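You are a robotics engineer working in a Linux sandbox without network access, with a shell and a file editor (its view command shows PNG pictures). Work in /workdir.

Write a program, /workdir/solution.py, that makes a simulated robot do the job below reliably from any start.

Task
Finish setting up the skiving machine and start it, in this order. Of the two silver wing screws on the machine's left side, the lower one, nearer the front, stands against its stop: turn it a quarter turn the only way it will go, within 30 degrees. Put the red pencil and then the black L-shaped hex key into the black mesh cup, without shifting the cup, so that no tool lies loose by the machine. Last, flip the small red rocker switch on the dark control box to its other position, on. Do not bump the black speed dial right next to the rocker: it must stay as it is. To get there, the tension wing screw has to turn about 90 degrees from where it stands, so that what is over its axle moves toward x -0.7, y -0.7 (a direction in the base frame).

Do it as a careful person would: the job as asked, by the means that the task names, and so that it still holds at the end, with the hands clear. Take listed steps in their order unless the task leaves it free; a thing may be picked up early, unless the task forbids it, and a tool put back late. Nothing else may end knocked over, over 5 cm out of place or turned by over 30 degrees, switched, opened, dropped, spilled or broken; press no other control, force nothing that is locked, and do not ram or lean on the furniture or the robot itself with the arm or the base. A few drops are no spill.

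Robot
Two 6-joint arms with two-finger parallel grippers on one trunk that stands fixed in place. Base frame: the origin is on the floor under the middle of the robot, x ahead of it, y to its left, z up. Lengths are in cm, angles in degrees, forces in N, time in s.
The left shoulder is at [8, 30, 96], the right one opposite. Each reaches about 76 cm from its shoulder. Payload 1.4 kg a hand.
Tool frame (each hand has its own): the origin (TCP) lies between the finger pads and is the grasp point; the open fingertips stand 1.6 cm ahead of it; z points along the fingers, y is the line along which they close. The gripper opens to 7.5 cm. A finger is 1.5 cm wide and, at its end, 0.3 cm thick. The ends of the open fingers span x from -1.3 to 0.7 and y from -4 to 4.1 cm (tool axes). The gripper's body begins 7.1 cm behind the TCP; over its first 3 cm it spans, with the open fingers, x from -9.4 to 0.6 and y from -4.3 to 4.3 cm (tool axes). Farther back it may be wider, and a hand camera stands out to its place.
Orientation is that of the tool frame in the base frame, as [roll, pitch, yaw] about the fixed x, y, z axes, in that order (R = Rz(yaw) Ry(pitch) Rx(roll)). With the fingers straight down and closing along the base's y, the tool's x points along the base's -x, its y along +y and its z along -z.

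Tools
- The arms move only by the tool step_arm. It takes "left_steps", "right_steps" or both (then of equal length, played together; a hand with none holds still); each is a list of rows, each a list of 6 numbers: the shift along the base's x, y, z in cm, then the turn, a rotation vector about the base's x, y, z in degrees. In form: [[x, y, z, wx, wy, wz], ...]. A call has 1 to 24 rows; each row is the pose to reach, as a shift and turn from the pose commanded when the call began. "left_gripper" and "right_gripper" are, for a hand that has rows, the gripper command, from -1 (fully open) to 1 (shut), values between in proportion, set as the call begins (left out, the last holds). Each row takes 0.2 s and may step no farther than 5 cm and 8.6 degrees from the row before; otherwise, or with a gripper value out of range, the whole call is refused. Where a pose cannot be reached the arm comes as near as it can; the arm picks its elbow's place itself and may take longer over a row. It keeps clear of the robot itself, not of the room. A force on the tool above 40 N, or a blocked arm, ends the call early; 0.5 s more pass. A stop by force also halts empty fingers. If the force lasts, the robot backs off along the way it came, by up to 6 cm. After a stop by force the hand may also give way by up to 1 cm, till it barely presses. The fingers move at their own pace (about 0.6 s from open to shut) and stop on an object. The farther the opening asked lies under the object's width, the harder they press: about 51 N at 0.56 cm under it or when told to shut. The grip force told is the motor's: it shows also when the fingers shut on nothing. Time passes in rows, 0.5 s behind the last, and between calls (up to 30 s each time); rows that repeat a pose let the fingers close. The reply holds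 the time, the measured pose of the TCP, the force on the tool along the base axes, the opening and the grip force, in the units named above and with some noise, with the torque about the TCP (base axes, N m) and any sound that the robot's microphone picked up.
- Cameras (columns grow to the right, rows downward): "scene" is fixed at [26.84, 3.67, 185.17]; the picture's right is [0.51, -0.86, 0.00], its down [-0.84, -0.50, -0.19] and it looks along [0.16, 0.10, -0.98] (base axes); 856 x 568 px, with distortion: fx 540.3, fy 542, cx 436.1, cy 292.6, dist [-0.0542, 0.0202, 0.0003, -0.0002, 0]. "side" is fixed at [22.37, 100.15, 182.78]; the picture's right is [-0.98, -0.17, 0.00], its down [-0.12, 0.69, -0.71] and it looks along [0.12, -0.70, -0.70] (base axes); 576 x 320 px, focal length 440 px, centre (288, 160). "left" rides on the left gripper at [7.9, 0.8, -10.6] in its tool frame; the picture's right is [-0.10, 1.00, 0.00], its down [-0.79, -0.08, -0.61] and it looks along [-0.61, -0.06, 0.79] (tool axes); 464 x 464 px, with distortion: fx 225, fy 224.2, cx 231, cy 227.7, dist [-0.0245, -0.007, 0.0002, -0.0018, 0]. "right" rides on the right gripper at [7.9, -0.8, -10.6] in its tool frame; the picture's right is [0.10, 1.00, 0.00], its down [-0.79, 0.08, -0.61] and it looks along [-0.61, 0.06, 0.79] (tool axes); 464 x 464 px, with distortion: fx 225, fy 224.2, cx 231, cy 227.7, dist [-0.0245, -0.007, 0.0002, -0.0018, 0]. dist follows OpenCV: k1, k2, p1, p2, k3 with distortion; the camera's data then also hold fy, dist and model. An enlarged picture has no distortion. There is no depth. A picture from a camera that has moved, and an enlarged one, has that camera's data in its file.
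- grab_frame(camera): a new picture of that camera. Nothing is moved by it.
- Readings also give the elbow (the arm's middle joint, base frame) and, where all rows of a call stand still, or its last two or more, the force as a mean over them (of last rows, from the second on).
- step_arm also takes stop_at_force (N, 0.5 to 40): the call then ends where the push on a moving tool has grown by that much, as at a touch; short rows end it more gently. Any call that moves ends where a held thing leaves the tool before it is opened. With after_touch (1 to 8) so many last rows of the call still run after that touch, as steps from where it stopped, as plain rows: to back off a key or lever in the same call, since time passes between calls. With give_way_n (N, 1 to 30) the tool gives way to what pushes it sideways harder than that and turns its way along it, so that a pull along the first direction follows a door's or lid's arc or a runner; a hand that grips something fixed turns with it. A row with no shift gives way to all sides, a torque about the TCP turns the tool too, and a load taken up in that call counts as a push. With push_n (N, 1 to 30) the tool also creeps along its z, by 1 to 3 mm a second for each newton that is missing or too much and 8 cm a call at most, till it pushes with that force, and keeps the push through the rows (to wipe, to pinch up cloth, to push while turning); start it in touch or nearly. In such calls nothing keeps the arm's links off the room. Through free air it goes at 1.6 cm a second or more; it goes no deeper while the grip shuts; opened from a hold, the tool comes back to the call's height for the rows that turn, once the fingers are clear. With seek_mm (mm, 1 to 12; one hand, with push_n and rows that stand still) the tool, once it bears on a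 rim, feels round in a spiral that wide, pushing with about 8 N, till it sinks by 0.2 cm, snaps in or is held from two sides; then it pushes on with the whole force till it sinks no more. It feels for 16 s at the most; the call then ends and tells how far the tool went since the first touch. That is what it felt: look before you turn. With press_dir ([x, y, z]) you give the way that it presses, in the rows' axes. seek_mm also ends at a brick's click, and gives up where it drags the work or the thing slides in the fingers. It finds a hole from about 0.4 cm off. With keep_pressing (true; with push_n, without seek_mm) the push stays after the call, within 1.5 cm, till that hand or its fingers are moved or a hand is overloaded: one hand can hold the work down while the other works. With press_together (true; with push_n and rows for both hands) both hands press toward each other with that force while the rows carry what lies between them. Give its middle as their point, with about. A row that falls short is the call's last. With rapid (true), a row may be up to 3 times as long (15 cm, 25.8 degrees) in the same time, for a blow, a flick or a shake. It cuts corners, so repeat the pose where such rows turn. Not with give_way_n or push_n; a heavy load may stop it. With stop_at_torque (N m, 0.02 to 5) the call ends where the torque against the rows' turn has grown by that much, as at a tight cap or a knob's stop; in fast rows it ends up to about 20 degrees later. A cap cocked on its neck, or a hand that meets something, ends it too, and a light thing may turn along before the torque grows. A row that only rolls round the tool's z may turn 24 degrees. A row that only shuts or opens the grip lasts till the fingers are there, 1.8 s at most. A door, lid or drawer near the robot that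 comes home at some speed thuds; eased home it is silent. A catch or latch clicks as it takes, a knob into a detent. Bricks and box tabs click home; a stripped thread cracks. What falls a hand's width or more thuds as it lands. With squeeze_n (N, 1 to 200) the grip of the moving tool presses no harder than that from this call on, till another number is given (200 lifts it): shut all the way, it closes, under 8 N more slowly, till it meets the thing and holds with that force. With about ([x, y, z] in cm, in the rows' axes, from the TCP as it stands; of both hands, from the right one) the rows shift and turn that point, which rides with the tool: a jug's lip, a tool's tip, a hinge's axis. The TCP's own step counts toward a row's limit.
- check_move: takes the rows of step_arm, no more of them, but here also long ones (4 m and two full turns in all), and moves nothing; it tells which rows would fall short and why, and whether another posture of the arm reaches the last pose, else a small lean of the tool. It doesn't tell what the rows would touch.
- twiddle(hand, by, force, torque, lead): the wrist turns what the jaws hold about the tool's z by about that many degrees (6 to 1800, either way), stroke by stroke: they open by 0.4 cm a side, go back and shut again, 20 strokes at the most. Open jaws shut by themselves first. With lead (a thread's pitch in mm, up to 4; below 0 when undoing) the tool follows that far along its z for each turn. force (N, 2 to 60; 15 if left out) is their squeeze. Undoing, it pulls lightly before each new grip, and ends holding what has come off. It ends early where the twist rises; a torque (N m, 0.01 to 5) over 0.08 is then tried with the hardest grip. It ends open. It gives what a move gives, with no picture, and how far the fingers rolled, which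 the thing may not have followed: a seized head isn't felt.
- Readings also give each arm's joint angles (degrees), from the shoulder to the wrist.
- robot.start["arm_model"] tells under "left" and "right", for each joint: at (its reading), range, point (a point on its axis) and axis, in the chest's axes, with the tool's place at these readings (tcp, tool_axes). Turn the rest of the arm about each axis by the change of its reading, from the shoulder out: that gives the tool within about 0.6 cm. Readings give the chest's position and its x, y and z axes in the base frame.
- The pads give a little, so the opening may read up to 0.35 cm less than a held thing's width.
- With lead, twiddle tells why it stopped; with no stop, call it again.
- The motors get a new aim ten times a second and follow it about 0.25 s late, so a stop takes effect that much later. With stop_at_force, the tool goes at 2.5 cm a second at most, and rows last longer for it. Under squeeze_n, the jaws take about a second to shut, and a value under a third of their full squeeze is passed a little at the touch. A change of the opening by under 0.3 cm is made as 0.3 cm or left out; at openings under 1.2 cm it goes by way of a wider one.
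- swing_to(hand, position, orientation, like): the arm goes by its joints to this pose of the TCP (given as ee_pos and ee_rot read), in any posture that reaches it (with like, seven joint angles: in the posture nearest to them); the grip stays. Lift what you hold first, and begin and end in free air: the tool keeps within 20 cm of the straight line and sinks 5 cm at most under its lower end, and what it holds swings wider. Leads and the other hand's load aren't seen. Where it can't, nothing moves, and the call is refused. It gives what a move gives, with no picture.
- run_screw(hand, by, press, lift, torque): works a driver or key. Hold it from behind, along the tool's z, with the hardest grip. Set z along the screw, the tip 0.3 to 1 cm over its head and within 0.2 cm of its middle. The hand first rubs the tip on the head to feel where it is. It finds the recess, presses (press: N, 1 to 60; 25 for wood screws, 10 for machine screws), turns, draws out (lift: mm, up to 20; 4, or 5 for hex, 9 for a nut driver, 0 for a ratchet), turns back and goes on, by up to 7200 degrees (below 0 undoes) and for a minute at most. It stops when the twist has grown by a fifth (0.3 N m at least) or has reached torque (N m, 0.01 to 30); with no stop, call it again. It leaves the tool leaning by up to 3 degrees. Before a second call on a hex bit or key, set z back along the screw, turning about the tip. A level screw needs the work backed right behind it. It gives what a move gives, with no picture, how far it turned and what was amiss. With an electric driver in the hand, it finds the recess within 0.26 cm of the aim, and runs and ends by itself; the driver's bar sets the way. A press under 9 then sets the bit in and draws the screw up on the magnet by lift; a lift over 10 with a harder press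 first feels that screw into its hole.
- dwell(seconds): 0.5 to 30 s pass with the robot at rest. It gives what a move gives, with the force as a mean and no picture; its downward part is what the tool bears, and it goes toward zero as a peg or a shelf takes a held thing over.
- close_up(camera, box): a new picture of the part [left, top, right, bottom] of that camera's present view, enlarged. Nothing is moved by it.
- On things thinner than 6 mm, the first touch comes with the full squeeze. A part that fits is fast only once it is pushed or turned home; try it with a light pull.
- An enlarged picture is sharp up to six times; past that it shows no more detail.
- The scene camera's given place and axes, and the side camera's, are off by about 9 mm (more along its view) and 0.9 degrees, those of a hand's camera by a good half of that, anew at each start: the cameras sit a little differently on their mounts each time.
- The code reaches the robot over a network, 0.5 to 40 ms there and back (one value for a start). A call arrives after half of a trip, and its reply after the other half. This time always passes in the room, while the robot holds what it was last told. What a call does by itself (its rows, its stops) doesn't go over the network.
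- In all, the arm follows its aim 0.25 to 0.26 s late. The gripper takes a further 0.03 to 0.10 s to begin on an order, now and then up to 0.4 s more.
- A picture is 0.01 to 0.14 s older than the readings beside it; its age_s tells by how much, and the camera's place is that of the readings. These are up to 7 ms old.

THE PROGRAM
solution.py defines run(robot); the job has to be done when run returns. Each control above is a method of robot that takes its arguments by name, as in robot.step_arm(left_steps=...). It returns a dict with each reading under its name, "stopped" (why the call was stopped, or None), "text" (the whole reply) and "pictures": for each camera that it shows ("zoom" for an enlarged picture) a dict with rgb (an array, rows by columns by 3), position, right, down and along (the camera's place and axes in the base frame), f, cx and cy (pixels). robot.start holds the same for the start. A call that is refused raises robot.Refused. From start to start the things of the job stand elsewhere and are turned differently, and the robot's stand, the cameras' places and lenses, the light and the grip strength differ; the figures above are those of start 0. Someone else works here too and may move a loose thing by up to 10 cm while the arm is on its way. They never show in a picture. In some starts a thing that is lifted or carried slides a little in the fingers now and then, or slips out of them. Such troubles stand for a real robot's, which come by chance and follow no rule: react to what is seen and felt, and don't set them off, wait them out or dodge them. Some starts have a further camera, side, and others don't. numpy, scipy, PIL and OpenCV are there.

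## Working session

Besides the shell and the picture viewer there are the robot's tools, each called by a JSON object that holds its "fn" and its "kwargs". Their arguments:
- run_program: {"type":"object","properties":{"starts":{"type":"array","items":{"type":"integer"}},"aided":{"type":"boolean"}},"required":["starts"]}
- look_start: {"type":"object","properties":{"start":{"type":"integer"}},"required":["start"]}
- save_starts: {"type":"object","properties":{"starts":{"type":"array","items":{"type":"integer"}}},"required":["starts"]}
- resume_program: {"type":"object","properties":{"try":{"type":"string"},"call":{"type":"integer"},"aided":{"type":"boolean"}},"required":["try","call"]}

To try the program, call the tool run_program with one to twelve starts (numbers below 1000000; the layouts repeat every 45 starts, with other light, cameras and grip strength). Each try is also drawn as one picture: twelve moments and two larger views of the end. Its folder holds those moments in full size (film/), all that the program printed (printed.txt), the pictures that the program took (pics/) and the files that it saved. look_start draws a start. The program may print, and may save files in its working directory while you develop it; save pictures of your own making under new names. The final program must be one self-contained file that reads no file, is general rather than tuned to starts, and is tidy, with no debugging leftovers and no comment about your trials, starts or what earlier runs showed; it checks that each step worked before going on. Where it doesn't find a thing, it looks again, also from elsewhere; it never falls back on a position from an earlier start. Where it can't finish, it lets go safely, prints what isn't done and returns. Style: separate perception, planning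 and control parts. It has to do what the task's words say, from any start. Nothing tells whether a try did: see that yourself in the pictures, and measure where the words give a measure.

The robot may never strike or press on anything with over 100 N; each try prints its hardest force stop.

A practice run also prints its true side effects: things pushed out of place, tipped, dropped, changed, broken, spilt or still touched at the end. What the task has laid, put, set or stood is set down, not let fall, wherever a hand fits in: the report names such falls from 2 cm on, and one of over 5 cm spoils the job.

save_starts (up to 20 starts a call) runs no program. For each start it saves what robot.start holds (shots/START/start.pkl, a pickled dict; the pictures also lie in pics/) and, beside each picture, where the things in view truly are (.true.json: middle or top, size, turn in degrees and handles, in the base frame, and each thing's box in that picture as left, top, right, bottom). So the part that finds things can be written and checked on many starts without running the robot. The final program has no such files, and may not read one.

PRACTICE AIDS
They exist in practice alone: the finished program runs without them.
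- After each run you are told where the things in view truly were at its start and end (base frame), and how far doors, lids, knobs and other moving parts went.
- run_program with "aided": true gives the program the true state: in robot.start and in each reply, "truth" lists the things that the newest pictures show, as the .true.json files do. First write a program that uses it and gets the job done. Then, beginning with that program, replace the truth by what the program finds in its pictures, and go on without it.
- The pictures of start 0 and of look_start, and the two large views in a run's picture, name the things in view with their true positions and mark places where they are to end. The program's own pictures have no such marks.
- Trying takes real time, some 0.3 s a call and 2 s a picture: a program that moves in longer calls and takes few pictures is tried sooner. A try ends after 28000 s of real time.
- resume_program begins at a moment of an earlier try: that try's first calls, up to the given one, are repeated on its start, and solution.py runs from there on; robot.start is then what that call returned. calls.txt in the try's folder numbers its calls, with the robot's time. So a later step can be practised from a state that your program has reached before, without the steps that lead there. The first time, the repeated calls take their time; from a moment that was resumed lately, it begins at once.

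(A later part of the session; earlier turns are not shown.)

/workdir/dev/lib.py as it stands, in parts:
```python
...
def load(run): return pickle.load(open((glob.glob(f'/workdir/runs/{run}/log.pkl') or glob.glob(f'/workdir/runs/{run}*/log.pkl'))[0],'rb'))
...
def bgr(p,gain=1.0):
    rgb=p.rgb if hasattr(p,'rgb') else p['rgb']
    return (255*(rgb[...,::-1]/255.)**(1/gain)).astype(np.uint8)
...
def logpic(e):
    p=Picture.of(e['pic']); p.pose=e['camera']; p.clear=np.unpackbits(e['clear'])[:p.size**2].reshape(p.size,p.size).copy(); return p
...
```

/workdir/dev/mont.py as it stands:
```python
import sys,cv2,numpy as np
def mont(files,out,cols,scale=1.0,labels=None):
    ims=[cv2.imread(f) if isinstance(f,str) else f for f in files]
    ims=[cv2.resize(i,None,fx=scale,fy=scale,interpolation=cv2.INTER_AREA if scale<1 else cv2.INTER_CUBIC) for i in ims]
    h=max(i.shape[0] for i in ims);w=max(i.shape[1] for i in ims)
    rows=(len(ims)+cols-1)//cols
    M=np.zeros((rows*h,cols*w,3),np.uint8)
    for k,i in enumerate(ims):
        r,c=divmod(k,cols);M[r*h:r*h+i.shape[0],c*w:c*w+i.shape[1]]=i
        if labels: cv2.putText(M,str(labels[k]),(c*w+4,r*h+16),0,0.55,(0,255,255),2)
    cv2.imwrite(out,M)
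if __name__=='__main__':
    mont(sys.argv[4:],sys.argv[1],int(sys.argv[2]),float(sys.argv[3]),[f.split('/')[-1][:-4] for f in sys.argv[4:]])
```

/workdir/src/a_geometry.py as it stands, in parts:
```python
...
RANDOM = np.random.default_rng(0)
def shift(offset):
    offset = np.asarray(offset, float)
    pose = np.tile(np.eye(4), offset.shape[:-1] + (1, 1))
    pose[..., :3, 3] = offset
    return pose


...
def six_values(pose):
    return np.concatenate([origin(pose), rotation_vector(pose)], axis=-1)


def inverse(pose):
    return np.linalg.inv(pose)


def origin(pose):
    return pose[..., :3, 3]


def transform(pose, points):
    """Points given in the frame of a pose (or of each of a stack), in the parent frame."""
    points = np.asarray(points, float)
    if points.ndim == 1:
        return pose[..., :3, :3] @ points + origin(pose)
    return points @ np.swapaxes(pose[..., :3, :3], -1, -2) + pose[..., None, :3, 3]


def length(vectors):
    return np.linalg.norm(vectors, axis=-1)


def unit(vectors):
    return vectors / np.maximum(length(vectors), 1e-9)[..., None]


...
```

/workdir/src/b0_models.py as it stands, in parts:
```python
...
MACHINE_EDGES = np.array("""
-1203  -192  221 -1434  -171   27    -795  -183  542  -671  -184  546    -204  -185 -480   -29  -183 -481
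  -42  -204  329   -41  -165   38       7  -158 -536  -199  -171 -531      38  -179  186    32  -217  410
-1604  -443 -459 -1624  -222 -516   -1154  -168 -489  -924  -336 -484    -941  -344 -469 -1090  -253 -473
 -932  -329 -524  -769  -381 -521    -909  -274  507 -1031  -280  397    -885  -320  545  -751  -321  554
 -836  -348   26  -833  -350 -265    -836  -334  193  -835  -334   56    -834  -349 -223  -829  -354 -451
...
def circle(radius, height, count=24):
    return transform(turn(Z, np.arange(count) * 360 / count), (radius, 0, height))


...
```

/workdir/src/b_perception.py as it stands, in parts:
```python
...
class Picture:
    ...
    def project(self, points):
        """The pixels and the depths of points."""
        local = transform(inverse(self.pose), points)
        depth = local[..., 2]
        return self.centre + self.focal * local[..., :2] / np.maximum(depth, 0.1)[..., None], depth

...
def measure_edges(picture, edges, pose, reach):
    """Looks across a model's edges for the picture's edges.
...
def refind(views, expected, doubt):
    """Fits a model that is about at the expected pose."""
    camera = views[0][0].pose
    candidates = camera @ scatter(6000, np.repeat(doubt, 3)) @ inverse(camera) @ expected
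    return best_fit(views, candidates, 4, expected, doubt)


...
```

```bash
cd /workdir && cat src/a_geometry.py | sed -n 1,215p
```

```text
"""Finishes setting up the skiving machine and starts it.

The left hand turns the tension wing screw, the pencil and the hex key are put
into the mesh cup, and the rocker is pressed to ON. Everything is found with
the hand cameras, and looked at again from close by before it is touched.

Lengths are in cm and angles in degrees. A pose is a 4 x 4 matrix, and most
functions also take stacks of poses.
"""
import itertools
from collections import namedtuple
from contextlib import suppress
from functools import cached_property, partial

import cv2
import numpy as np
from scipy.optimize import least_squares
from scipy.spatial.transform import Rotation


class Failure(Exception):
    """A step of the job cannot be completed."""


class Setback(Failure):
    """An attempt has gone wrong, and another may be made."""


# =============================================================================
# Geometry and kinematics
# =============================================================================

X, Y, Z = np.eye(3)
RANDOM = np.random.default_rng(0)


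def shift(offset):
    offset = np.asarray(offset, float)
    pose = np.tile(np.eye(4), offset.shape[:-1] + (1, 1))
    pose[..., :3, 3] = offset
    return pose


def turn(axis, angle=1.0):
    """The rotation by the rotation vector axis * angle."""
    vector = np.asarray(axis, float) * np.asarray(angle, float)[..., None]
    pose = shift(np.zeros_like(vector))
    matrices = Rotation.from_rotvec(vector.reshape(-1, 3), degrees=True).as_matrix()
    pose[..., :3, :3] = matrices.reshape(vector.shape[:-1] + (3, 3))
    return pose


def rotation_vector(pose):
    return Rotation.from_matrix(pose[..., :3, :3]).as_rotvec(degrees=True)


def disturbance(values):
    """The pose for six values: a shift and a rotation vector."""
    return shift(values[..., :3]) @ turn(values[..., 3:])


def scatter(count, spreads):
    """Random disturbances, of about those six sizes and many of them smaller."""
    return disturbance(RANDOM.normal(size=(count, 6)) * spreads * RANDOM.uniform(0.3, 1.3, (count, 1)))


def six_values(pose):
    return np.concatenate([origin(pose), rotation_vector(pose)], axis=-1)


def inverse(pose):
    return np.linalg.inv(pose)


def origin(pose):
    return pose[..., :3, 3]


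def transform(pose, points):
    """Points given in the frame of a pose (or of each of a stack), in the parent frame."""
    points = np.asarray(points, float)
    if points.ndim == 1:
        return pose[..., :3, :3] @ points + origin(pose)
    return points @ np.swapaxes(pose[..., :3, :3], -1, -2) + pose[..., None, :3, 3]


def length(vectors):
    return np.linalg.norm(vectors, axis=-1)


def unit(vectors):
    return vectors / np.maximum(length(vectors), 1e-9)[..., None]


def heading(vector):
    return np.degrees(np.arctan2(vector[..., 1], vector[..., 0]))


def wrapped(angle, period=360):
    return (angle + period / 2) % period - period / 2


def combinations(*values):
    """One array per argument; together they run through all combinations."""
    return [grid.ravel() for grid in np.meshgrid(*values, indexing="ij")]


def attitude(azimuth, dip, roll):
    """The fingers point along azimuth, dip below level; at roll 0 the camera hangs underneath."""
    return turn(Z, azimuth) @ turn(Y, 90 + np.asarray(dip)) @ turn(Z, roll)


def upright(pose, height=0.0):
    """The pose set level, with the point at that height over its origin kept in place."""
    return shift(transform(pose, height * Z) - height * Z) @ turn(Z, heading(pose[:3, 0]))


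def between(start, end, fractions):
    """Poses on the straight way from start to end."""
    fractions = np.asarray(fractions, float)
    poses = turn(rotation_vector(end @ inverse(start)), fractions) @ start
    poses[..., :3, 3] = origin(start) + fractions[..., None] * (origin(end) - origin(start))
    return poses


def pose_distance(a, b):
    """The greater of the shift between poses and their turn, with 2 degrees counted as 1 cm."""
    return np.maximum(length(origin(a) - origin(b)), length(rotation_vector(b @ inverse(a))) / 2)


class Kinematics:
    """One arm: base yaw, shoulder, elbow, wrist pitch, wrist yaw and wrist roll."""

    SHOULDER_OFFSET, UPPER_ARM, FOREARM, FOREARM_BEND, WRIST = 2.0, 26.4, 25.22, 13.76, 7.4
    TOOL = np.array([4.4, 0.0, 16.63])
    LOWEST = np.array([-148, -88, 22, -88, 2, -118])
    HIGHEST = np.array([173, 118, 175, 88, 178, 118])
    STIFFNESS = np.array([8000, 8000, 8000, 1000, 1000, 1000])  # N cm per radian

    def __init__(self, hand):
        self.side = 1 if hand == "left" else -1
        self.base = np.array([6.0, 30.0 * self.side, 96.0])
        self.camera = np.array([7.9, 0.8 * self.side, -10.6])
        self.offsets = np.zeros(6)  # true joint angles less those that the motors read

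    def links(self, joints):
        """The poses of the upper arm, the forearm, the wrist and the tool."""
        yaw, shoulder, elbow, pitch, sideways, roll = np.moveaxis(np.asarray(joints, float), -1, 0)
        upper = (shift(self.base) @ turn(Z, -self.side * yaw)
                 @ shift(self.SHOULDER_OFFSET * X) @ turn(Y, shoulder))
        fore = upper @ shift(self.UPPER_ARM * Z) @ turn(Y, elbow)
        wrist = fore @ shift(transform(turn(Y, -self.FOREARM_BEND), self.FOREARM * Z)) @ turn(Y, pitch)
        tool = (wrist @ shift(self.WRIST * Z) @ turn(X, -self.side * (sideways - 90))
                @ turn(Z, -self.side * roll) @ shift(self.TOOL))
        return upper, fore, wrist, tool

    def tool(self, joints):
        return self.links(joints)[-1]

    def joints(self, poses):
        """The joint angles for tool poses; a pose out of reach gives an elbow below its limit."""
        centre = transform(poses, -self.TOOL) - self.base
        yaw = heading(centre)
        local = turn(Z, -yaw) @ poses
        sideways = np.degrees(np.arcsin(np.clip(local[..., 1, 2], -1, 1)))
        total = np.arctan2(local[..., 0, 2], local[..., 2, 2]) % (2 * np.pi)
        roll = heading((turn(X, sideways) @ turn(Y, -np.degrees(total)) @ local)[..., 0])
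        out = length(centre[..., :2]) - self.SHOULDER_OFFSET - self.WRIST * np.sin(total)
        up = centre[..., 2] - self.WRIST * np.cos(total)
        first, second = self.UPPER_ARM, self.FOREARM
        bend = np.arccos(np.clip((out**2 + up**2 - first**2 - second**2) / (2 * first * second), -1, 1))
        lean = np.arctan2(out, up) - np.arctan2(second * np.sin(bend), first + second * np.cos(bend))
        shoulder, elbow = np.degrees(lean), np.degrees(bend) + self.FOREARM_BEND
        pitch = wrapped(np.degrees(total) - shoulder - elbow)
        return np.stack([-self.side * yaw, shoulder, elbow, pitch,
                         90 + self.side * sideways, -self.side * roll], axis=-1)

    def slack(self, joints):
        """How far the joint nearest to a limit is from it."""
        lowest, highest = self.LOWEST + np.maximum(self.offsets, 0), self.HIGHEST + np.minimum(self.offsets, 0)
        return np.minimum(joints - lowest, highest - joints).min(axis=-1)

    def lead(self, joints, point, force):
        """How far the soft joints must be commanded ahead for a point of the hand to push with a force."""
        nudge = 0.01
        moves = transform(self.tool(joints + nudge * np.eye(6)), point) - transform(self.tool(joints), point)
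        return np.degrees(moves @ force / np.radians(nudge) / self.STIFFNESS)

    def offset(self, poses, offsets):
        """Where tool poses come to lie when the joints are changed by offsets."""
        return self.tool(self.joints(poses) + offsets)

    def hand_balls(self, opening):
        """Balls (x, y, z, radius) that cover the gripper and its camera, in the tool frame."""
        finger = [(0.35, 0.15, 1.3, 0.35), (-0.3, 0.15, 1.3, 0.35), (0.2, 0.25, 0.2, 0.5), (-1.3, 0.25, 0.2, 0.5)]
        finger += [(x, 0.35, -1.4, 0.7) for x in (0.0, -1.4, -2.8)]
        finger += [(x, 0.7, -3.3, 1.0) for x in (-0.2, -2.3, -4.4)]
        finger += [(x, 1.1, -5.8, 1.45) for x in (-0.5, -3.1, -5.7, -8.3)]
        balls = [(x, side * (opening / 2 + y), z, r) for x, y, z, r in finger for side in (1, -1)]
        balls += [(x, y, -7.8, 1.2) for x in (-0.2, -3.0, -5.8, -8.6) for y in (-3.5, 0.0, 3.5)]
        balls += [(-4.4, 0.0, z, 3.2) for z in (-10.6, -13.6, -16.6)] + [(-8.2, 0.0, -9.6, 1.8)]
        balls += [(x, 0.1 * x * self.side, -12.1, r) for x, r in ((0.5, 1.0), (3.0, 1.0), (5.5, 1.0), (8.9, 1.9))]
        return np.array(balls)

    def balls(self, joints, hand_balls):
        """The centres and radii of balls that cover the forearm, the wrist and the hand."""
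        _, fore, wrist, tool = self.links(joints)
        on_fore = np.array([(-6.0, 0.0, z, 4.0) for z in (3, 8, 13, 18, 22)])
        on_wrist = np.array([(0, 0, 0, 4.0), (-4, 0, 3, 3.5), (-4, 0, 7.4, 3.7), (-7.5, 0, 7.4, 3.7)])
        parts = ((fore, on_fore), (wrist, on_wrist), (tool, hand_balls))
        centres = np.concatenate([transform(pose, part[:, :3]) for pose, part in parts], axis=-2)
        return centres, np.concatenate([part[:, 3] for _, part in parts])
```

```bash
cd /workdir && cat src/b_perception.py | sed -n 1,300p
```

```text
# =============================================================================
# Perception
# =============================================================================

DEBUG = []


class Picture:
    """A picture with its pinhole camera."""

    DIRECTIONS = 16

    def __init__(self, rgb, focal, centre, pose):
        self.rgb, self.focal, self.centre, self.pose = rgb, focal, centre, pose
        self.size = len(rgb)
        self.clear = np.ones(rgb.shape[:2], np.uint8)

    @classmethod
    def of(cls, data):
        pose = shift(data["position"])
        pose[:3, :3] = Rotation.from_matrix(np.column_stack([data["right"], data["down"], data["along"]])).as_matrix()
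        return cls(np.asarray(data["rgb"]), float(data["f"]), np.array([data["cx"], data["cy"]], float), pose)

    def reduced(self, factor):
        size = int(self.size * min(factor, 1))
        scale = size / self.size
        rgb, clear = (cv2.resize(image, (size, size), interpolation=cv2.INTER_AREA) for image in (self.rgb, self.clear))
        smaller = Picture(rgb, self.focal * scale, (self.centre + 0.5) * scale - 0.5, self.pose)
        smaller.clear = clear
        return smaller

    def scaled_to(self, resolution, point):
        """The picture with at most so many pixels to the cm at a point."""
        return self.reduced(resolution * length(origin(self.pose) - point) / self.focal)

    def project(self, points):
        """The pixels and the depths of points."""
        local = transform(inverse(self.pose), points)
        depth = local[..., 2]
        return self.centre + self.focal * local[..., :2] / np.maximum(depth, 0.1)[..., None], depth

    def hide(self, points):
        """Marks what lies behind the convex hull of points as not seen."""
        pixels, _ = self.project(points)
        cv2.fillConvexPoly(self.clear, cv2.convexHull(np.clip(pixels, -9999, 9999).astype(np.int32)), 0)

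    def shows(self, pixels):
        inside = ((pixels > 2) & (pixels < self.size - 3)).all(axis=-1)
        column, row = np.moveaxis(np.clip(pixels, 0, self.size - 1).astype(int), -1, 0)
        return inside & (self.clear[row, column] > 0)

    @cached_property
    def levels(self):
        return np.log(cv2.GaussianBlur(self.rgb.astype(np.float32), (0, 0), 0.8) + 20)

    @cached_property
    def redness(self):
        return self.levels[..., 0] - self.levels[..., 1]

    @cached_property
    def darkness(self):
        return -self.levels[..., 0]

    @cached_property
    def gradient(self):
        """The gradient of the log brightness, in units of what makes a faint edge."""
        grey = cv2.GaussianBlur(self.rgb.astype(np.float32).mean(axis=2), (0, 0), 1.0)
        level = np.log(grey + 25)
        gradient = np.dstack([cv2.Sobel(level, cv2.CV_32F, 1, 0), cv2.Sobel(level, cv2.CV_32F, 0, 1)]) / 8
        return gradient / max(0.008, 2.5 * np.percentile(length(gradient), 30))

    @cached_property
    def edge_distances(self):
        """For each direction of the gradient, every pixel's distance to such an edge."""
        across, down = (np.clip(100 * self.gradient[..., i], -3e4, 3e4).astype(np.int16) for i in (0, 1))
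        edges = (cv2.Canny(across, down, 100, 200, L2gradient=True) > 0) & (self.clear > 0)
        direction, step = heading(self.gradient), 360 / self.DIRECTIONS
        others = [~edges | (np.abs(wrapped(direction - step * k)) > step) for k in range(self.DIRECTIONS)]
        return [cv2.distanceTransform(other.astype(np.uint8), cv2.DIST_L2, 3) for other in others]

    def edge_nearness(self, tolerance):
        """How much nearer each pixel is to an edge of each direction than its surroundings are."""
        maps = [np.exp(-(np.minimum(distance / tolerance, 5)) ** 2 / 2) for distance in self.edge_distances]
        width = int(10 * tolerance) + 10
        return np.array([near - 0.7 * cv2.blur(near, (width, width)) for near in maps]) * self.clear


def sample(image, pixels):
    """An image's values at a table of pixels."""
    pixels = pixels.astype(np.float32)
    return cv2.remap(image, pixels[..., 0], pixels[..., 1], cv2.INTER_LINEAR, borderMode=cv2.BORDER_REPLICATE)


def right_of(directions):
    return directions[..., ::-1] * (-1, 1)


def points_along(edges, counts):
    """Evenly spread points on edges, each with a second point a little farther along."""
    index = np.repeat(np.arange(len(edges)), counts)
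    fraction = np.concatenate([(np.arange(count) + 0.5) / count for count in counts])
    start, way = edges[index, 0], edges[index, 1] - edges[index, 0]
    points = start + fraction[:, None] * way
    return np.stack([points, points + 0.1 * unit(way)]), index


def rank_poses(picture, edges, poses, tolerance):
    """How well the edges of a model lie on those of the picture, at each of the poses."""
    sizes = length(edges[:, 1] - edges[:, 0])
    points, _ = points_along(edges, np.clip(np.sqrt(sizes).round().astype(int), 1, 4))
    nearness, scores = picture.edge_nearness(tolerance), []
    for part in np.array_split(poses, len(poses) // 2000 + 1):
        pixels, ahead = (picture.project(transform(part, p))[0] for p in points)
        direction = np.round(heading(right_of(ahead - pixels)) * picture.DIRECTIONS / 360).astype(int)
        column, row = np.moveaxis(np.clip(pixels, 0, picture.size - 1).round().astype(int), -1, 0)
        seen = picture.shows(pixels)
        total = (nearness[direction % picture.DIRECTIONS, row, column] * seen).sum(axis=1)
        scores.append(total / np.sqrt(seen.sum(axis=1) + 10))
    return np.concatenate(scores)


def measure_edges(picture, edges, pose, reach):
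    """Looks across a model's edges for the picture's edges.

    Gives the points tried, their normals in the picture, the offsets of what was
    found (nan for nothing) and the edges that the points belong to.
    """
    ends, depths = picture.project(transform(pose, edges))
    counts = np.clip(length(ends[:, 1] - ends[:, 0]) / 7, 1, 10).astype(int)
    points, index = points_along(edges, counts)
    points = transform(pose, points)
    (pixels, ahead), _ = picture.project(points)
    seen = picture.shows(pixels) & (depths[index].min(axis=1) > 2)
    points, pixels, normals = points[0, seen], pixels[seen], right_of(unit(ahead - pixels)[seen])
    if not seen.any():
        return points, normals, np.empty(0), index[seen]
    steps = np.arange(-reach - 1, reach + 2)
    gradient = sample(picture.gradient, pixels[:, None] + steps[:, None] * normals[:, None])
    across = (gradient * normals[:, None]).sum(axis=-1)
    before, middle, after = across[:, :-2], across[:, 1:-1], across[:, 2:]
    is_edge = (middle >= before) & (middle > after) & (middle > 1) & (middle > 0.88 * length(gradient[:, 1:-1]))
    merit = is_edge * np.sqrt(np.abs(middle)) * np.exp(-(steps[1:-1] / reach) ** 2)
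    best = np.arange(len(merit)), merit.argmax(axis=1)
    bend = np.minimum(before[best] - 2 * middle[best] + after[best], -1e-6)
    offsets = steps[1:-1][best[1]] + (before[best] - after[best]) / (2 * bend)
    return points, normals, np.where(is_edge[best], offsets, np.nan), index[seen]


Fit = namedtuple("Fit", "pose found share covariance")


def is_sound(fit, found, share):
    return fit.found >= found and fit.share >= share


def fit_edges(views, start, expected, doubt, reaches=(8, 6, 4, 3, 2, 2)):
    """Refines a model's pose on (picture, edges) pairs that were taken from one camera pose.

    The fit begins at start. It leans toward expected as far as the doubt about
    that (cm, degrees, at the camera) warrants.
    """
    camera, pose = views[0][0].pose, start
    stiffness = 1 / np.repeat(doubt, 3) ** 2
    for reach in reaches:
        slopes, offsets = [], []
        for picture, edges in views:
            points, normals, found, _ = measure_edges(picture, edges, pose, reach)
            local = transform(inverse(camera), points)
            by_shift = np.column_stack([normals, -(normals * local[:, :2]).sum(axis=1) / local[:, 2]])
            by_shift *= picture.focal / local[:, 2:]
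            slopes.append(np.hstack([by_shift, np.radians(np.cross(local, by_shift))]))
            offsets.append(found)
        tried = np.concatenate(offsets)
        slopes, offsets = np.vstack(slopes)[np.isfinite(tried)], tried[np.isfinite(tried)]
        strayed, step = six_values(inverse(camera) @ pose @ inverse(expected) @ camera), np.zeros(6)
        for _ in range(3):
            weighted = slopes.T * 0.25 / (1 + ((offsets - slopes @ step) / (0.4 * reach)) ** 2) ** 2
            covariance = np.linalg.inv(weighted @ slopes + np.diag(stiffness))
            step = covariance @ (weighted @ offsets - stiffness * strayed)
        pose = camera @ disturbance(step) @ inverse(camera) @ pose
    found = int((np.abs(offsets - slopes @ step) < 1.2).sum())
    return Fit(pose, found, found / max(len(tried), 1), covariance)


def best_fit(views, candidates, tolerance, expected, doubt):
    """Fits a model from the most promising of many candidate poses."""
    picture, edges = views[0]
    marks = np.array([edges.min(axis=(0, 1)), edges.max(axis=(0, 1)), edges[0, 0]])
    leaders = candidates[np.argsort(-rank_poses(picture, edges, candidates, tolerance))[:300]]
    fits = []
    while len(leaders) and len(fits) < 8:
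        first = leaders[0]
        fits.append(fit_edges(views, first, first if expected is None else expected, doubt))
        pixels, _ = picture.project(transform(leaders, marks))
        leaders = leaders[length(pixels - pixels[0]).max(axis=1) > 2 * tolerance]
    return max(fits, key=lambda fit: fit.found * fit.share)


def refind(views, expected, doubt):
    """Fits a model that is about at the expected pose."""
    camera = views[0][0].pose
    candidates = camera @ scatter(6000, np.repeat(doubt, 3)) @ inverse(camera) @ expected
    return best_fit(views, candidates, 4, expected, doubt)


def in_front(machine, poses):
    """Those of the poses that lie on the stretch of bench in front of the machine."""
    local = origin(inverse(machine) @ poses)
    return poses[(local[:, 0] > -64) & (local[:, 0] < -16) & (local[:, 1] > -80) & (local[:, 1] < 35)]


def standing_poses(picture, where, step, mark, height, yaws, least_dip=20):
    """Upright poses at a height that bring a model's mark onto a grid of pixels, where a mask allows."""
    pixels = step * np.argwhere((where & (picture.clear > 0))[::step, ::step])[:, ::-1]
    rays = unit(np.column_stack([pixels - picture.centre, np.full(len(pixels), picture.focal)])) @ picture.pose[:3, :3].T
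    rays = rays[rays[:, 2] < -np.sin(np.radians(least_dip))]
    spots = origin(picture.pose) + rays * (height + mark[2] - picture.pose[2, 3]) / rays[:, 2:]
    return (shift(spots)[:, None] @ turn(Z, yaws) @ shift(-mark)).reshape(-1, 4, 4)


def outline(picture, pose, corners):
    """The edges that bound a dark convex body in a picture."""
    pixels, _ = picture.project(transform(pose, corners))
    return closed(corners[cv2.convexHull(pixels.astype(np.float32), clockwise=True, returnPoints=False).ravel()])


def search_machine(pictures):
    """Looks for the machine anywhere in pictures whose camera may be well off its given pose."""
    views = [(picture, MACHINE_EDGES) for picture in pictures]
    for error in (0, -6, 6):
        poses = standing_poses(pictures[0], True, 5, MACHINE_MIDDLE, BENCH + AXLE_HEIGHT + error,
                               np.arange(-80, 81, 5), least_dip=12)
        fit = best_fit(views, poses, 3, None, (3, 8))
        if is_sound(fit, 120, 0.55):
            return fit
    return None


def search_cup(picture, machine):
    """The likeliest pose of the cup in a wide view, or None."""
    poses = np.vstack([standing_poses(picture, True, 4, CUP_HEIGHT * Z, BENCH + error, [0.0]) for error in (-1, 1)])
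    poses = in_front(machine, poses)
    if not len(poses):
        return None
    fit = best_fit([(picture, CUP_RINGS)], poses, 3, None, (1, 1))
    return upright(fit.pose, CUP_HEIGHT) if is_sound(fit, 20, 0.35) else None


def confirm_cup(picture, pose):
    """The exact pose of the cup if it is about at pose, else None."""
    picture = picture.scaled_to(10, transform(pose, CUP_HEIGHT * Z))
    wall = outline(picture, pose, CUP_WALL)
    sides = wall[wall[:, 0, 2] != wall[:, 1, 2]]
    edges = np.vstack([outline(picture, pose, CUP_RIM), outline(picture, pose, CUP_BASE), CUP_MOUTH, sides])
    fit = refind([(picture, edges)], pose, (1.2, 1.5))
    DEBUG.append(fit)
    foot = origin(upright(fit.pose, CUP_HEIGHT))
    return shift(foot) if is_sound(fit, 40, 0.5) and abs(foot[2] - BENCH) < 2.2 else None


def misses_cup(picture, pose):
    """Whether a view from any side has the cup's place in sight, but not the cup there."""
    top = transform(pose, CUP_HEIGHT * Z)
    if picture.shows(picture.project(transform(pose, CUP_RIM))[0]).mean() < 0.5:
        return False
    picture = picture.scaled_to(7, top)
    fit = refind([(picture, outline(picture, pose, CUP_BODY))], pose, (0.7, 1.0))
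    DEBUG.append((fit, transform(fit.pose, CUP_HEIGHT * Z) - top))
    return fit.share < 0.52 or length(transform(fit.pose, CUP_HEIGHT * Z) - top) > 1.6


def search_box(picture, machine):
    """The likeliest pose of the control box in a wide view, or None."""
    poses = standing_poses(picture, picture.redness > 0.45, 4, ROCKER_PIVOT + 0.55 * Z, BENCH, np.arange(0, 360, 6))
    poses = in_front(machine, poses)
    if not len(poses):
        return None
    edges = np.vstack([closed(BOX_CORNERS[:4]), closed(BOX_CORNERS[4:8]), closed(rocked(ROCKER_FACE, 0))])
    return upright(best_fit([(picture, edges)], poses, 4, None, (1, 1)).pose, ROCKER_PIVOT[2])


def confirm_box(picture, pose):
    """The exact pose of the control box if it is about at pose, else None."""
    nearby = shift((BENCH - pose[2, 3]) * Z) @ pose @ scatter(8000, (1, 1, 0.25, 0, 0, 5))
    models = [np.vstack([outline(picture, pose, BOX_CORNERS), closed(rocked(ROCKER_FACE, tilt))]) for tilt in (OFF, ON)]
    fit = max((best_fit([(picture, edges)], nearby, 4, None, (0.5, 1.5)) for edges in models), key=lambda fit: fit.found)
    DEBUG.append(fit)
    return upright(fit.pose, ROCKER_PIVOT[2]) if is_sound(fit, 32, 0.5) else None


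def slant(pixels):
    """The direction in which the convex hull of pixels is longest."""
    moments = cv2.moments(cv2.convexHull(pixels.astype(np.float32)))
    return np.degrees(np.arctan2(2 * moments["mu11"], moments["mu20"] - moments["mu02"])) / 2


def read_rocker(picture, box_pose):
    """ON or OFF, by the slant of the rocker's red patch; None if the view does not tell."""
```

```bash
cd /workdir && cat dev/lib.py dev/t34.py dev/t32.py; cut -c1-160 src/b0_models.py | sed -n 1,40p
```

```text
import sys,pickle,glob,time; sys.path.insert(0,'/workdir/dev')
from mont import mont
_src=''.join(open(f).read() for f in sorted(glob.glob('/workdir/src/*.py')))
exec(compile(_src,'lib_src','exec'))
np.set_printoptions(precision=2,suppress=True,linewidth=200)
def load(run): return pickle.load(open((glob.glob(f'/workdir/runs/{run}/log.pkl') or glob.glob(f'/workdir/runs/{run}*/log.pkl'))[0],'rb'))
def shots(run):
    L=load(run); return {e['tag']:e for e in L if 'pic' in e and e['tag']}
def bgr(p,gain=1.0):
    rgb=p.rgb if hasattr(p,'rgb') else p['rgb']
    return (255*(rgb[...,::-1]/255.)**(1/gain)).astype(np.uint8)
def draw(p,E,pose,scale=2,gain=1.3,labels=None,col=(0,255,0),im=None):
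    if im is None: im=cv2.resize(bgr(p,gain),None,fx=scale,fy=scale,interpolation=cv2.INTER_CUBIC)
    uv,z=p.project(transform(pose,E)); uv=(uv+.5)*scale-.5
    for i,(e,d) in enumerate(zip(uv,z)):
        if d.min()<2 or np.abs(e).max()>5000: continue
        cv2.line(im,*[tuple(np.int32(x*16)) for x in e],col,1,cv2.LINE_AA,4)
        if labels is not None: cv2.putText(im,str(labels[i]),tuple(np.int32(e.mean(0))),0,.36,(0,0,255),1)
    return im
def read_pose(r,hand):
    M=shift(r[hand+'_ee_pos']); M[:3,:3]=Rotation.from_euler('xyz',r[hand+'_ee_rot'],degrees=True).as_matrix(); return M
def hull_hide(p,e):
    hand=e['kw']['camera']; tool=read_pose(e['read'],hand); h=e['read'][hand+'_grip_width']/2
    for s in (1,-1):
        p.hide(transform(tool,[(x,s*(h+y),z) for x,y,z in ((1.2,-.4,2.2),(1.2,.8,2.2),(-9.5,-.6,-5),(1,-.4,-6),(1,3,-5),(-9.5,3,-5),(1,3,-8))]))
    p.hide(transform(tool,[(x,y,z) for x in (1.2,-9) for y in (-4.8,4.8) for z in (-5.3,-12)]))
def getpic(e):
    p=Picture.of(e['pic']); hull_hide(p,e); return p
RUNS=['008_start8']+[f'009_start{s}' for s in (0,22,1,5,13,31,20,11)]
def runM(run): return [e for e in load(run) if e['kind']=='M'][0]['M']
if __name__=='__main__':
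    P=shots(sys.argv[1]); tags=sys.argv[4:] or list(P)
    mont([bgr(P[t]['pic']) for t in tags],'/workdir/v/a.png',int(sys.argv[2]),float(sys.argv[3]),tags)
def logpic(e):
    p=Picture.of(e['pic']); p.pose=e['camera']; p.clear=np.unpackbits(e['clear'])[:p.size**2].reshape(p.size,p.size).copy(); return p
def thing(e,name):
    t=[t for t in e['r'].get('truth') or [] if t['name']==name]; return t[0] if t else None
from lib import *
run=sys.argv[1]; L=load(run); ims=[];tags=[]
for i in map(int,sys.argv[4:]):
    e=L[i]
    if 'pic' not in e: print(i,'no pic'); continue
    p=logpic(e); im=bgr(p,1.3); im[p.clear==0]//=2
    for n,t in (('hex key',KEY),('pencil',PENCIL)):
        if n in e['seen']: im=draw(p,t.axes,shift((.5,.5,0))@e['seen'][n],scale=1,im=im)
    if 'cup' in e['seen']: im=draw(p,CUP_RINGS,e['seen']['cup'],scale=1,im=im)
    ims.append(cv2.resize(im,(464,464))); tags.append(str(i)); print(i,e['stack'][-4:-2],[(n,t['centre'],t['yaw']) for n in ('pen pot','pencil','hex key') if (t:=thing(e,n))])
mont(ims,'/workdir/v/a.png',int(sys.argv[2]),float(sys.argv[3]),tags)
from lib import *
L=load(sys.argv[1]); a,b=map(int,sys.argv[2:4]); h=sys.argv[4] if len(sys.argv)>4 else 'left'
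for i,e in list(enumerate(L))[a:b]:
    if 'pic' in e: print(i,'pic',(thing(e,'tension wing screw') or {}).get('now')); continue
    r=e['r']; kw={k:v for k,v in e['kw'].items() if 'steps' not in k}
    print(i,e['stack'][-3:-1],r[h+'_ee_pos'],r[h+'_ee_rot'],'el',r[h+'_joint angles'][3],'w',r[h+'_grip_width'],r[h+'_grip_force'],'F',r[h+'_force'],{k[-7:]:round(v,2) for k,v in kw.items() if isinstance(v,(int,float))})


# =============================================================================
# The shapes of the things
# =============================================================================

BENCH = 78.0

# The machine's frame has its origin on the tension screw's axle, x toward the back and y to the left.
# Each of its edges is given by two ends (in 0.1 mm); seen from the first, the brighter side is on the right.
MACHINE_EDGES = np.array("""
-1203  -192  221 -1434  -171   27    -795  -183  542  -671  -184  546    -204  -185 -480   -29  -183 -481
  -42  -204  329   -41  -165   38       7  -158 -536  -199  -171 -531      38  -179  186    32  -217  410
-1604  -443 -459 -1624  -222 -516   -1154  -168 -489  -924  -336 -484    -941  -344 -469 -1090  -253 -473
 -932  -329 -524  -769  -381 -521    -909  -274  507 -1031  -280  397    -885  -320  545  -751  -321  554
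 -836  -348   26  -833  -350 -265    -836  -334  193  -835  -334   56    -834  -349 -223  -829  -354 -451
 -727  -363 -528  -903  -323 -533    -712  -393 -481  -435  -380 -485    -495  -385 -476  -320  -313 -479
 -384  -378 -464  -579  -411 -464    -370  -362 -492  -229  -196 -479    -241  -181 -527  -430  -363 -542
  -47  -267  236   -48  -238  -61     -43  -291  514   -45  -211  378     -43  -473  625   -45  -274  509
   27  -197 -477   136  -278 -474      31  -254  484    26  -394  603     123  -266 -473   208  -431 -468
-1426  -456 -487 -1618  -394 -478    -989  -496 -315  -982  -491   81    -651  -437 -341  -654  -434  188
 -640  -487  489   -65  -487  479    -582  -410 -466  -766  -404 -465    -502  -498  696  -369  -503  657
 -236  -485  639  -769  -491  616      12  -485  726   -72  -485  643     127  -456  104   135  -505 -113
  129  -521 -235   135  -551 -442     167  -455  263   167  -456  118     194  -485  545   406  -488  586
  221  -487  730     9  -488  723     250  -490  309   591  -489  312     268  -486  738   754  -484  740
  476  -478  342   278  -511  359     585  -591 -432   815  -590 -428     827  -601 -520   535  -597 -525
-1487  -530 -499 -1462  -953 -511     -96  -788 -458  -331  -790 -460     -92  -475  668   -77  -794  664
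   18  -792  738    15  -497  736     128  -641  -45   130  -644 -360     177  -788 -455    12  -784 -455
  740  -495  758   744  -817  757    -929  -870 2039  -454  -975 2107    -502  -838  833    50  -838  833
 -497 -1022 2098  -953  -911 2029     -26  -840  830   462  -847  824   -1416 -1812 -490 -1425  -464 -492
 -680 -1108 1268  -501 -1112  880    -674 -1095 1915  -655 -1098 1449    -430 -1264 2331  -295 -1040 2334
 -705 -1216 1608  -703 -1386 1619    -705 -1445 1548  -708 -1141 1547    -704 -1363 1780  -703 -1229 1777
 -703 -1218 1678  -703 -1411 1682    -666 -1357 1283  -653 -1098 1279    -593 -1472 2242  -597 -1109 2242
-1568 -1442 -526 -1551 -1662 -552   -1455 -1268 -511 -1447 -1873 -513   -1266 -1705  131 -1268 -1206  130
-1211 -1155  142 -1204 -1730  142    -695 -1468 1846  -699 -1463 1545    -655 -1519 1449  -666 -1516 1865
 -352 -1521 2266  -663 -1501 2221    -324 -1534 2337  -434 -1293 2330    -266 -1723  724  -284 -1278  738
 -233 -1578 2330  -452 -1355 2335   -1245 -1727  169 -1065 -1728  562   -1188 -1726  390  -906 -1729  686
-1005 -1728  629  -406 -1728  828    -666 -1725  739  -221 -1731  735   -1538 -2013  -53 -1542 -1827 -133
-1450 -1866  -72 -1458 -2045  -40     302 -1965 1450   332 -2012 1076   -1584 -2566  -66 -1568 -2405 -154
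-1456 -2716 -504 -1456 -3118 -497   -1284 -2964   27 -1280 -2972 -272     872 -2381  753   871 -3649  764
```

```bash
cd /workdir && cat > dev/t43.py <<'EOF'
# close-by sightings of the machine: fit quality with the true pose nearby
from lib import *
run=sys.argv[1]; L=load(run); ims=[];tags=[]
idx=[i for i,e in enumerate(L) if 'pic' in e and 'sight_machine' in e['stack'] and 'ratchet' in e['stack']]
for a,b in list(zip(idx[::2],idx[1::2]))[:int(sys.argv[2])]:
    ps=[logpic(L[a]),logpic(L[b])]; M=L[a]['machine']
    views=[(p,MACHINE_EDGES) for p in ps]
    f=refind(views,M,(0.4,0.8)); 
    print(a,f.found,round(f.share,2),six_values(inverse(M)@f.pose), 'bright',ps[0].rgb.mean().round(),ps[1].rgb.mean().round())
    for p in ps:
        im=cv2.resize(bgr(p,1.3),None,fx=1,fy=1); im[p.clear==0]//=2
        pts,nrm,off,_=measure_edges(p,MACHINE_EDGES,f.pose,2)
        uv,_=p.project(pts)
        for u,o in zip(uv,off): cv2.circle(im,tuple(np.int32(u)),2,(0,255,0) if abs(o)<1.2 else (0,0,255),-1)
        print('    ',np.sum(np.abs(off)<1.2),len(off))
        ims.append(cv2.resize(im,(464,464))); tags.append(str(a))
mont(ims,'/workdir/v/a.png',2,1.4,tags)
EOF
cd dev && python3 t43.py 031_start6 2
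```

```text
29 264 0.59 [-0.05 -0.06 -0.11  0.39  0.4   0.29] bright 112.0 113.0
     156 266
     108 180
32 173 0.37 [-0.01 -0.07 -0.1   0.14  0.32  0.13] bright 104.0 101.0
     103 263
     68 201
```

View /workdir/v/a.png

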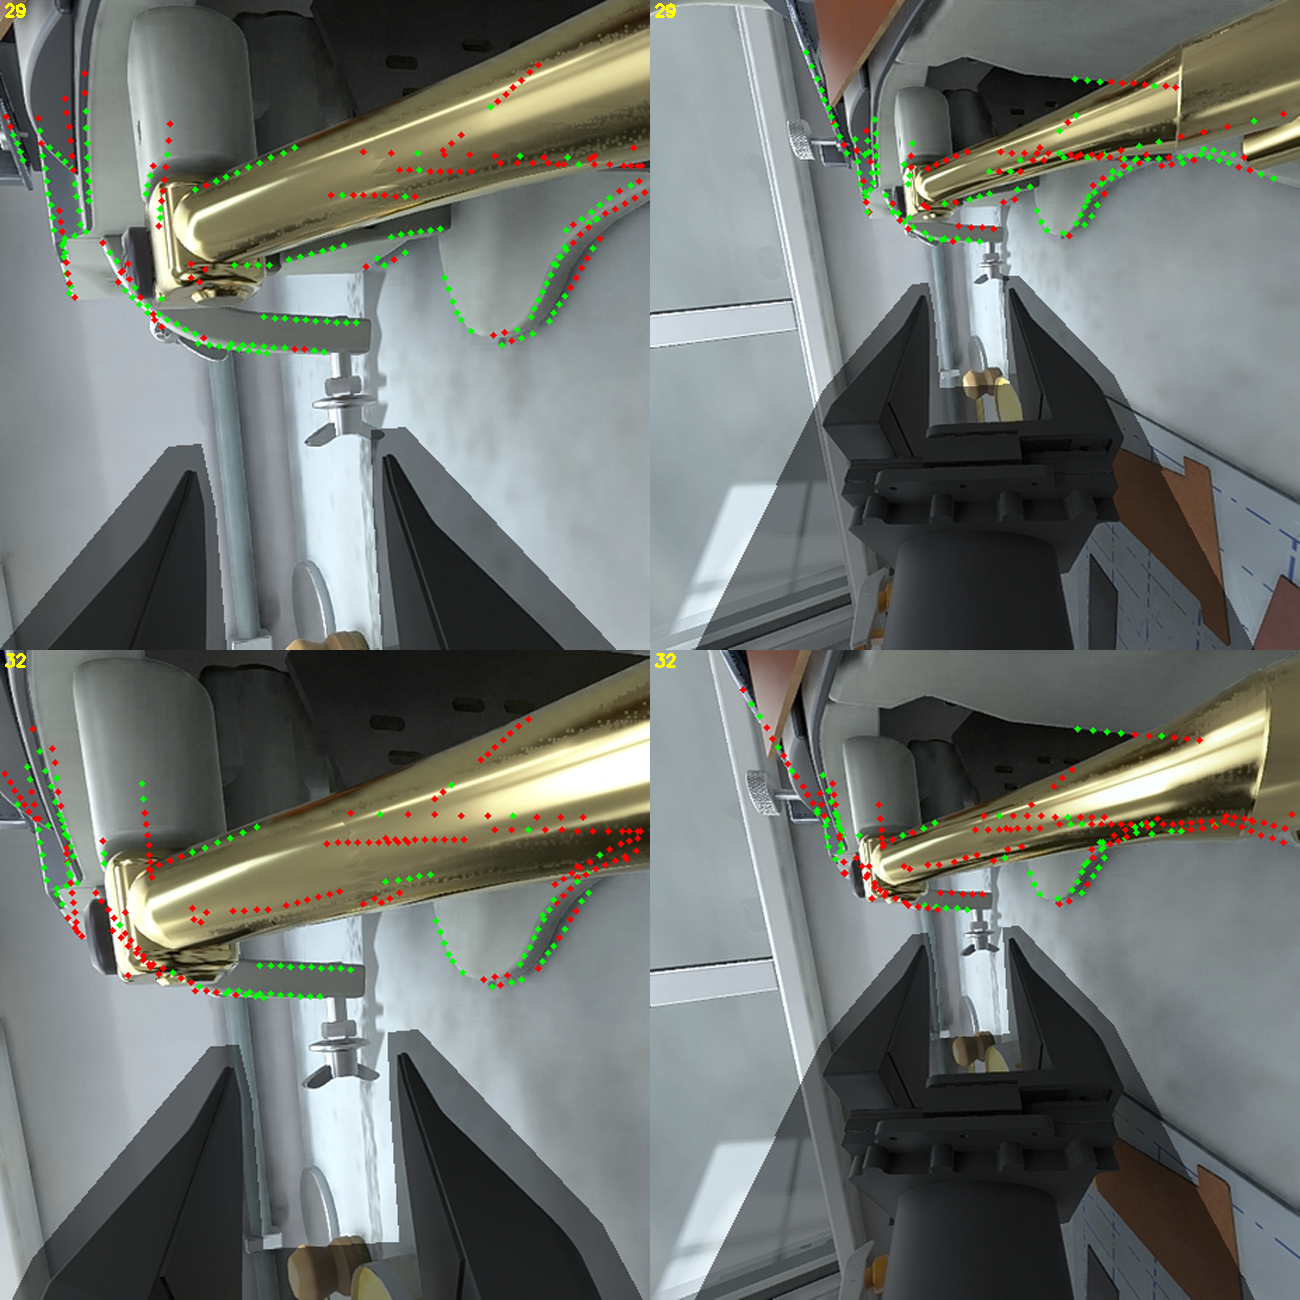

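```bash
cd /workdir && cat > dev/t44.py <<'EOF'
# close-by sightings of the machine: true and false fits, with and without the handle hidden
from lib import *
import os
def hull(a,b,r):
    a,b=np.array(a),np.array(b); u=unit(np.cross(b-a,Y)); v=unit(np.cross(b-a,u)); t=np.linspace(0,2*np.pi,8,endpoint=False)
    ring=r*(np.outer(np.cos(t),u)+np.outer(np.sin(t),v)); return np.vstack([a+ring,b+ring])
H=hull((-7.8,-2.5,5.2),(-14.3,-2.7,0),0.75)
for d in sorted(glob.glob('/workdir/runs/03[01]*'))+sorted(glob.glob('/workdir/runs/029*')):
    L=pickle.load(open(d+'/log.pkl','rb'))
    idx=[i for i,e in enumerate(L) if 'pic' in e and 'sight_machine' in e['stack'] and 'ratchet' in e['stack']]
    for a,b in list(zip(idx[::2],idx[1::2]))[:2]:
        M=L[a]['machine']; out=[]
        for hide in (0,1):
            ps=[logpic(L[a]),logpic(L[b])]
            if hide: [p.hide(transform(M,H)) for p in ps]
            views=[(p,MACHINE_EDGES) for p in ps]
            f=refind(views,M,(0.4,0.8))
            bad=[]
            for k in range(4):
                Mf=shift(2.5*unit(RANDOM.normal(size=3)*(0.2,1,1)))@f.pose
                g=refind(views,Mf,(0.4,0.8))
                if length(origin(g.pose)-origin(f.pose))>0.5: bad.append(g.share)
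            out.append(f'{f.found:3d}/{f.share:.2f} {six_values(inverse(M)@f.pose)[:3]} bad {max(bad,default=0):.2f}')
        print(os.path.basename(d),a,' | '.join(out),flush=True)
EOF
cd dev && python3 t44.py
```

```text
030_start15 29 285/0.60 [-0.   -0.11 -0.1 ] bad 0.32 | 259/0.69 [-0.   -0.11 -0.11] bad 0.29
030_start15 32 242/0.51 [ 0.07 -0.13 -0.04] bad 0.31 | 196/0.61 [ 0.08 -0.13 -0.  ] bad 0.37
030_start23 36 256/0.58 [-0.03  0.29  0.17] bad 0.21 | 218/0.66 [-0.    0.29  0.16] bad 0.29
030_start23 39 253/0.54 [-0.05 -0.17  0.11] bad 0.28 | 198/0.63 [-0.07 -0.16  0.11] bad 0.25
030_start38 29 273/0.61 [ 0.01 -0.19  0.07] bad 0.33 | 242/0.72 [ 0.01 -0.19  0.08] bad 0.26
030_start38 32 250/0.55 [-0.05 -0.13  0.05] bad 0.26 | 192/0.66 [-0.03 -0.13  0.05] bad 0.27
030_start39 29 361/0.75 [-0.13 -0.21 -0.  ] bad 0.33 | 307/0.70 [-0.02 -0.22 -0.01] bad 0.37
030_start39 32 316/0.65 [-0.07 -0.2   0.02] bad 0.23 | 279/0.69 [-0.07 -0.2   0.02] bad 0.43
030_start46 29 356/0.75 [-0.07 -0.32  0.05] bad 0.40 | 328/0.74 [-0.07 -0.32  0.05] bad 0.34
030_start46 32 341/0.71 [-0.06 -0.23  0.03] bad 0.31 | 308/0.75 [-0.06 -0.23  0.03] bad 0.36
030_start7 29 360/0.76 [-0.02 -0.2   0.1 ] bad 0.36 | 345/0.76 [-0.02 -0.2   0.1 ] bad 0.32
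030_start7 32 329/0.69 [-0.02 -0.14  0.07] bad 0.26 | 305/0.71 [-0.02 -0.14  0.08] bad 0.35
031_start0 26 362/0.79 [ 0.05 -0.06  0.11] bad 0.24 | 360/0.79 [ 0.06 -0.06  0.11] bad 0.29
031_start0 29 352/0.76 [ 0.05 -0.02  0.09] bad 0.30 | 352/0.76 [ 0.05 -0.02  0.09] bad 0.33
031_start10 33 341/0.71 [ 0.08  0.38 -0.34] bad 0.29 | 321/0.74 [ 0.08  0.37 -0.34] bad 0.35
031_start10 36 335/0.69 [-0.05 -0.14 -0.15] bad 0.38 | 316/0.72 [-0.05 -0.14 -0.15] bad 0.39
031_start11 26 352/0.75 [-0.13  0.28  0.26] bad 0.29 | 349/0.78 [-0.13  0.28  0.26] bad 0.26
031_start11 29 353/0.74 [-0.05  0.26  0.09] bad 0.23 | 342/0.76 [-0.05  0.26  0.09] bad 0.32
031_start13 36 289/0.63 [-0.01 -0.13  0.11] bad 0.35 | 249/0.73 [-0.01 -0.13  0.11] bad 0.32
031_start13 39 220/0.47 [ 0.02 -0.09  0.03] bad 0.26 | 169/0.59 [ 0.03 -0.1   0.02] bad 0.25
031_start2 26 358/0.79 [0.11 0.08 0.04] bad 0.32 | 348/0.80 [0.11 0.08 0.04] bad 0.32
031_start2 29 359/0.75 [0.05 0.09 0.05] bad 0.29 | 351/0.77 [0.06 0.09 0.05] bad 0.32
031_start3 29 319/0.68 [ 0.11 -0.19  0.07] bad 0.25 | 301/0.75 [ 0.1  -0.18  0.07] bad 0.31
031_start3 32 302/0.63 [-0.03 -0.12  0.05] bad 0.24 | 256/0.70 [-0.04 -0.11  0.05] bad 0.21
031_start6 29 268/0.60 [-0.05 -0.05 -0.1 ] bad 0.30 | 203/0.67 [-0.05 -0.07 -0.11] bad 0.37
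031_start6 32 173/0.37 [-0.01 -0.07 -0.1 ] bad 0.22 | 128/0.56 [ 0.04 -0.08 -0.1 ] bad 0.42
031_start8 29 313/0.67 [ 0.05 -0.18 -0.03] bad 0.27 | 278/0.72 [ 0.05 -0.18 -0.02] bad 0.37
031_start8 32 279/0.59 [-0.03 -0.11  0.02] bad 0.28 | 222/0.68 [-0.03 -0.11  0.01] bad 0.33
029_start1 29 293/0.64 [ 0.11 -0.19  0.11] bad 0.30 | 254/0.73 [ 0.11 -0.19  0.11] bad 0.29
029_start1 32 267/0.57 [ 0.01 -0.15  0.08] bad 0.24 | 208/0.69 [ 0.01 -0.16  0.07] bad 0.25
029_start4 29 307/0.66 [ 0.08 -0.31 -0.04] bad 0.34 | 280/0.73 [ 0.08 -0.31 -0.03] bad 0.37
029_start4 32 283/0.60 [-0.08 -0.22  0.01] bad 0.27 | 237/0.67 [-0.07 -0.22  0.01] bad 0.27
029_start7 29 362/0.76 [-0.01 -0.2   0.14] bad 0.35 | 345/0.76 [-0.01 -0.2   0.14] bad 0.37
029_start7 32 319/0.67 [-0.03 -0.15  0.09] bad 0.36 | 313/0.70 [-0.03 -0.15  0.09] bad 0.32
029_start9 29 323/0.67 [ 0.06 -0.24  0.08] bad 0.38 | 293/0.75 [ 0.04 -0.24  0.08] bad 0.26
029_start9 32 275/0.58 [-0.01 -0.16  0.08] bad 0.34 | 235/0.64 [-0.02 -0.15  0.1 ] bad 0.35
```

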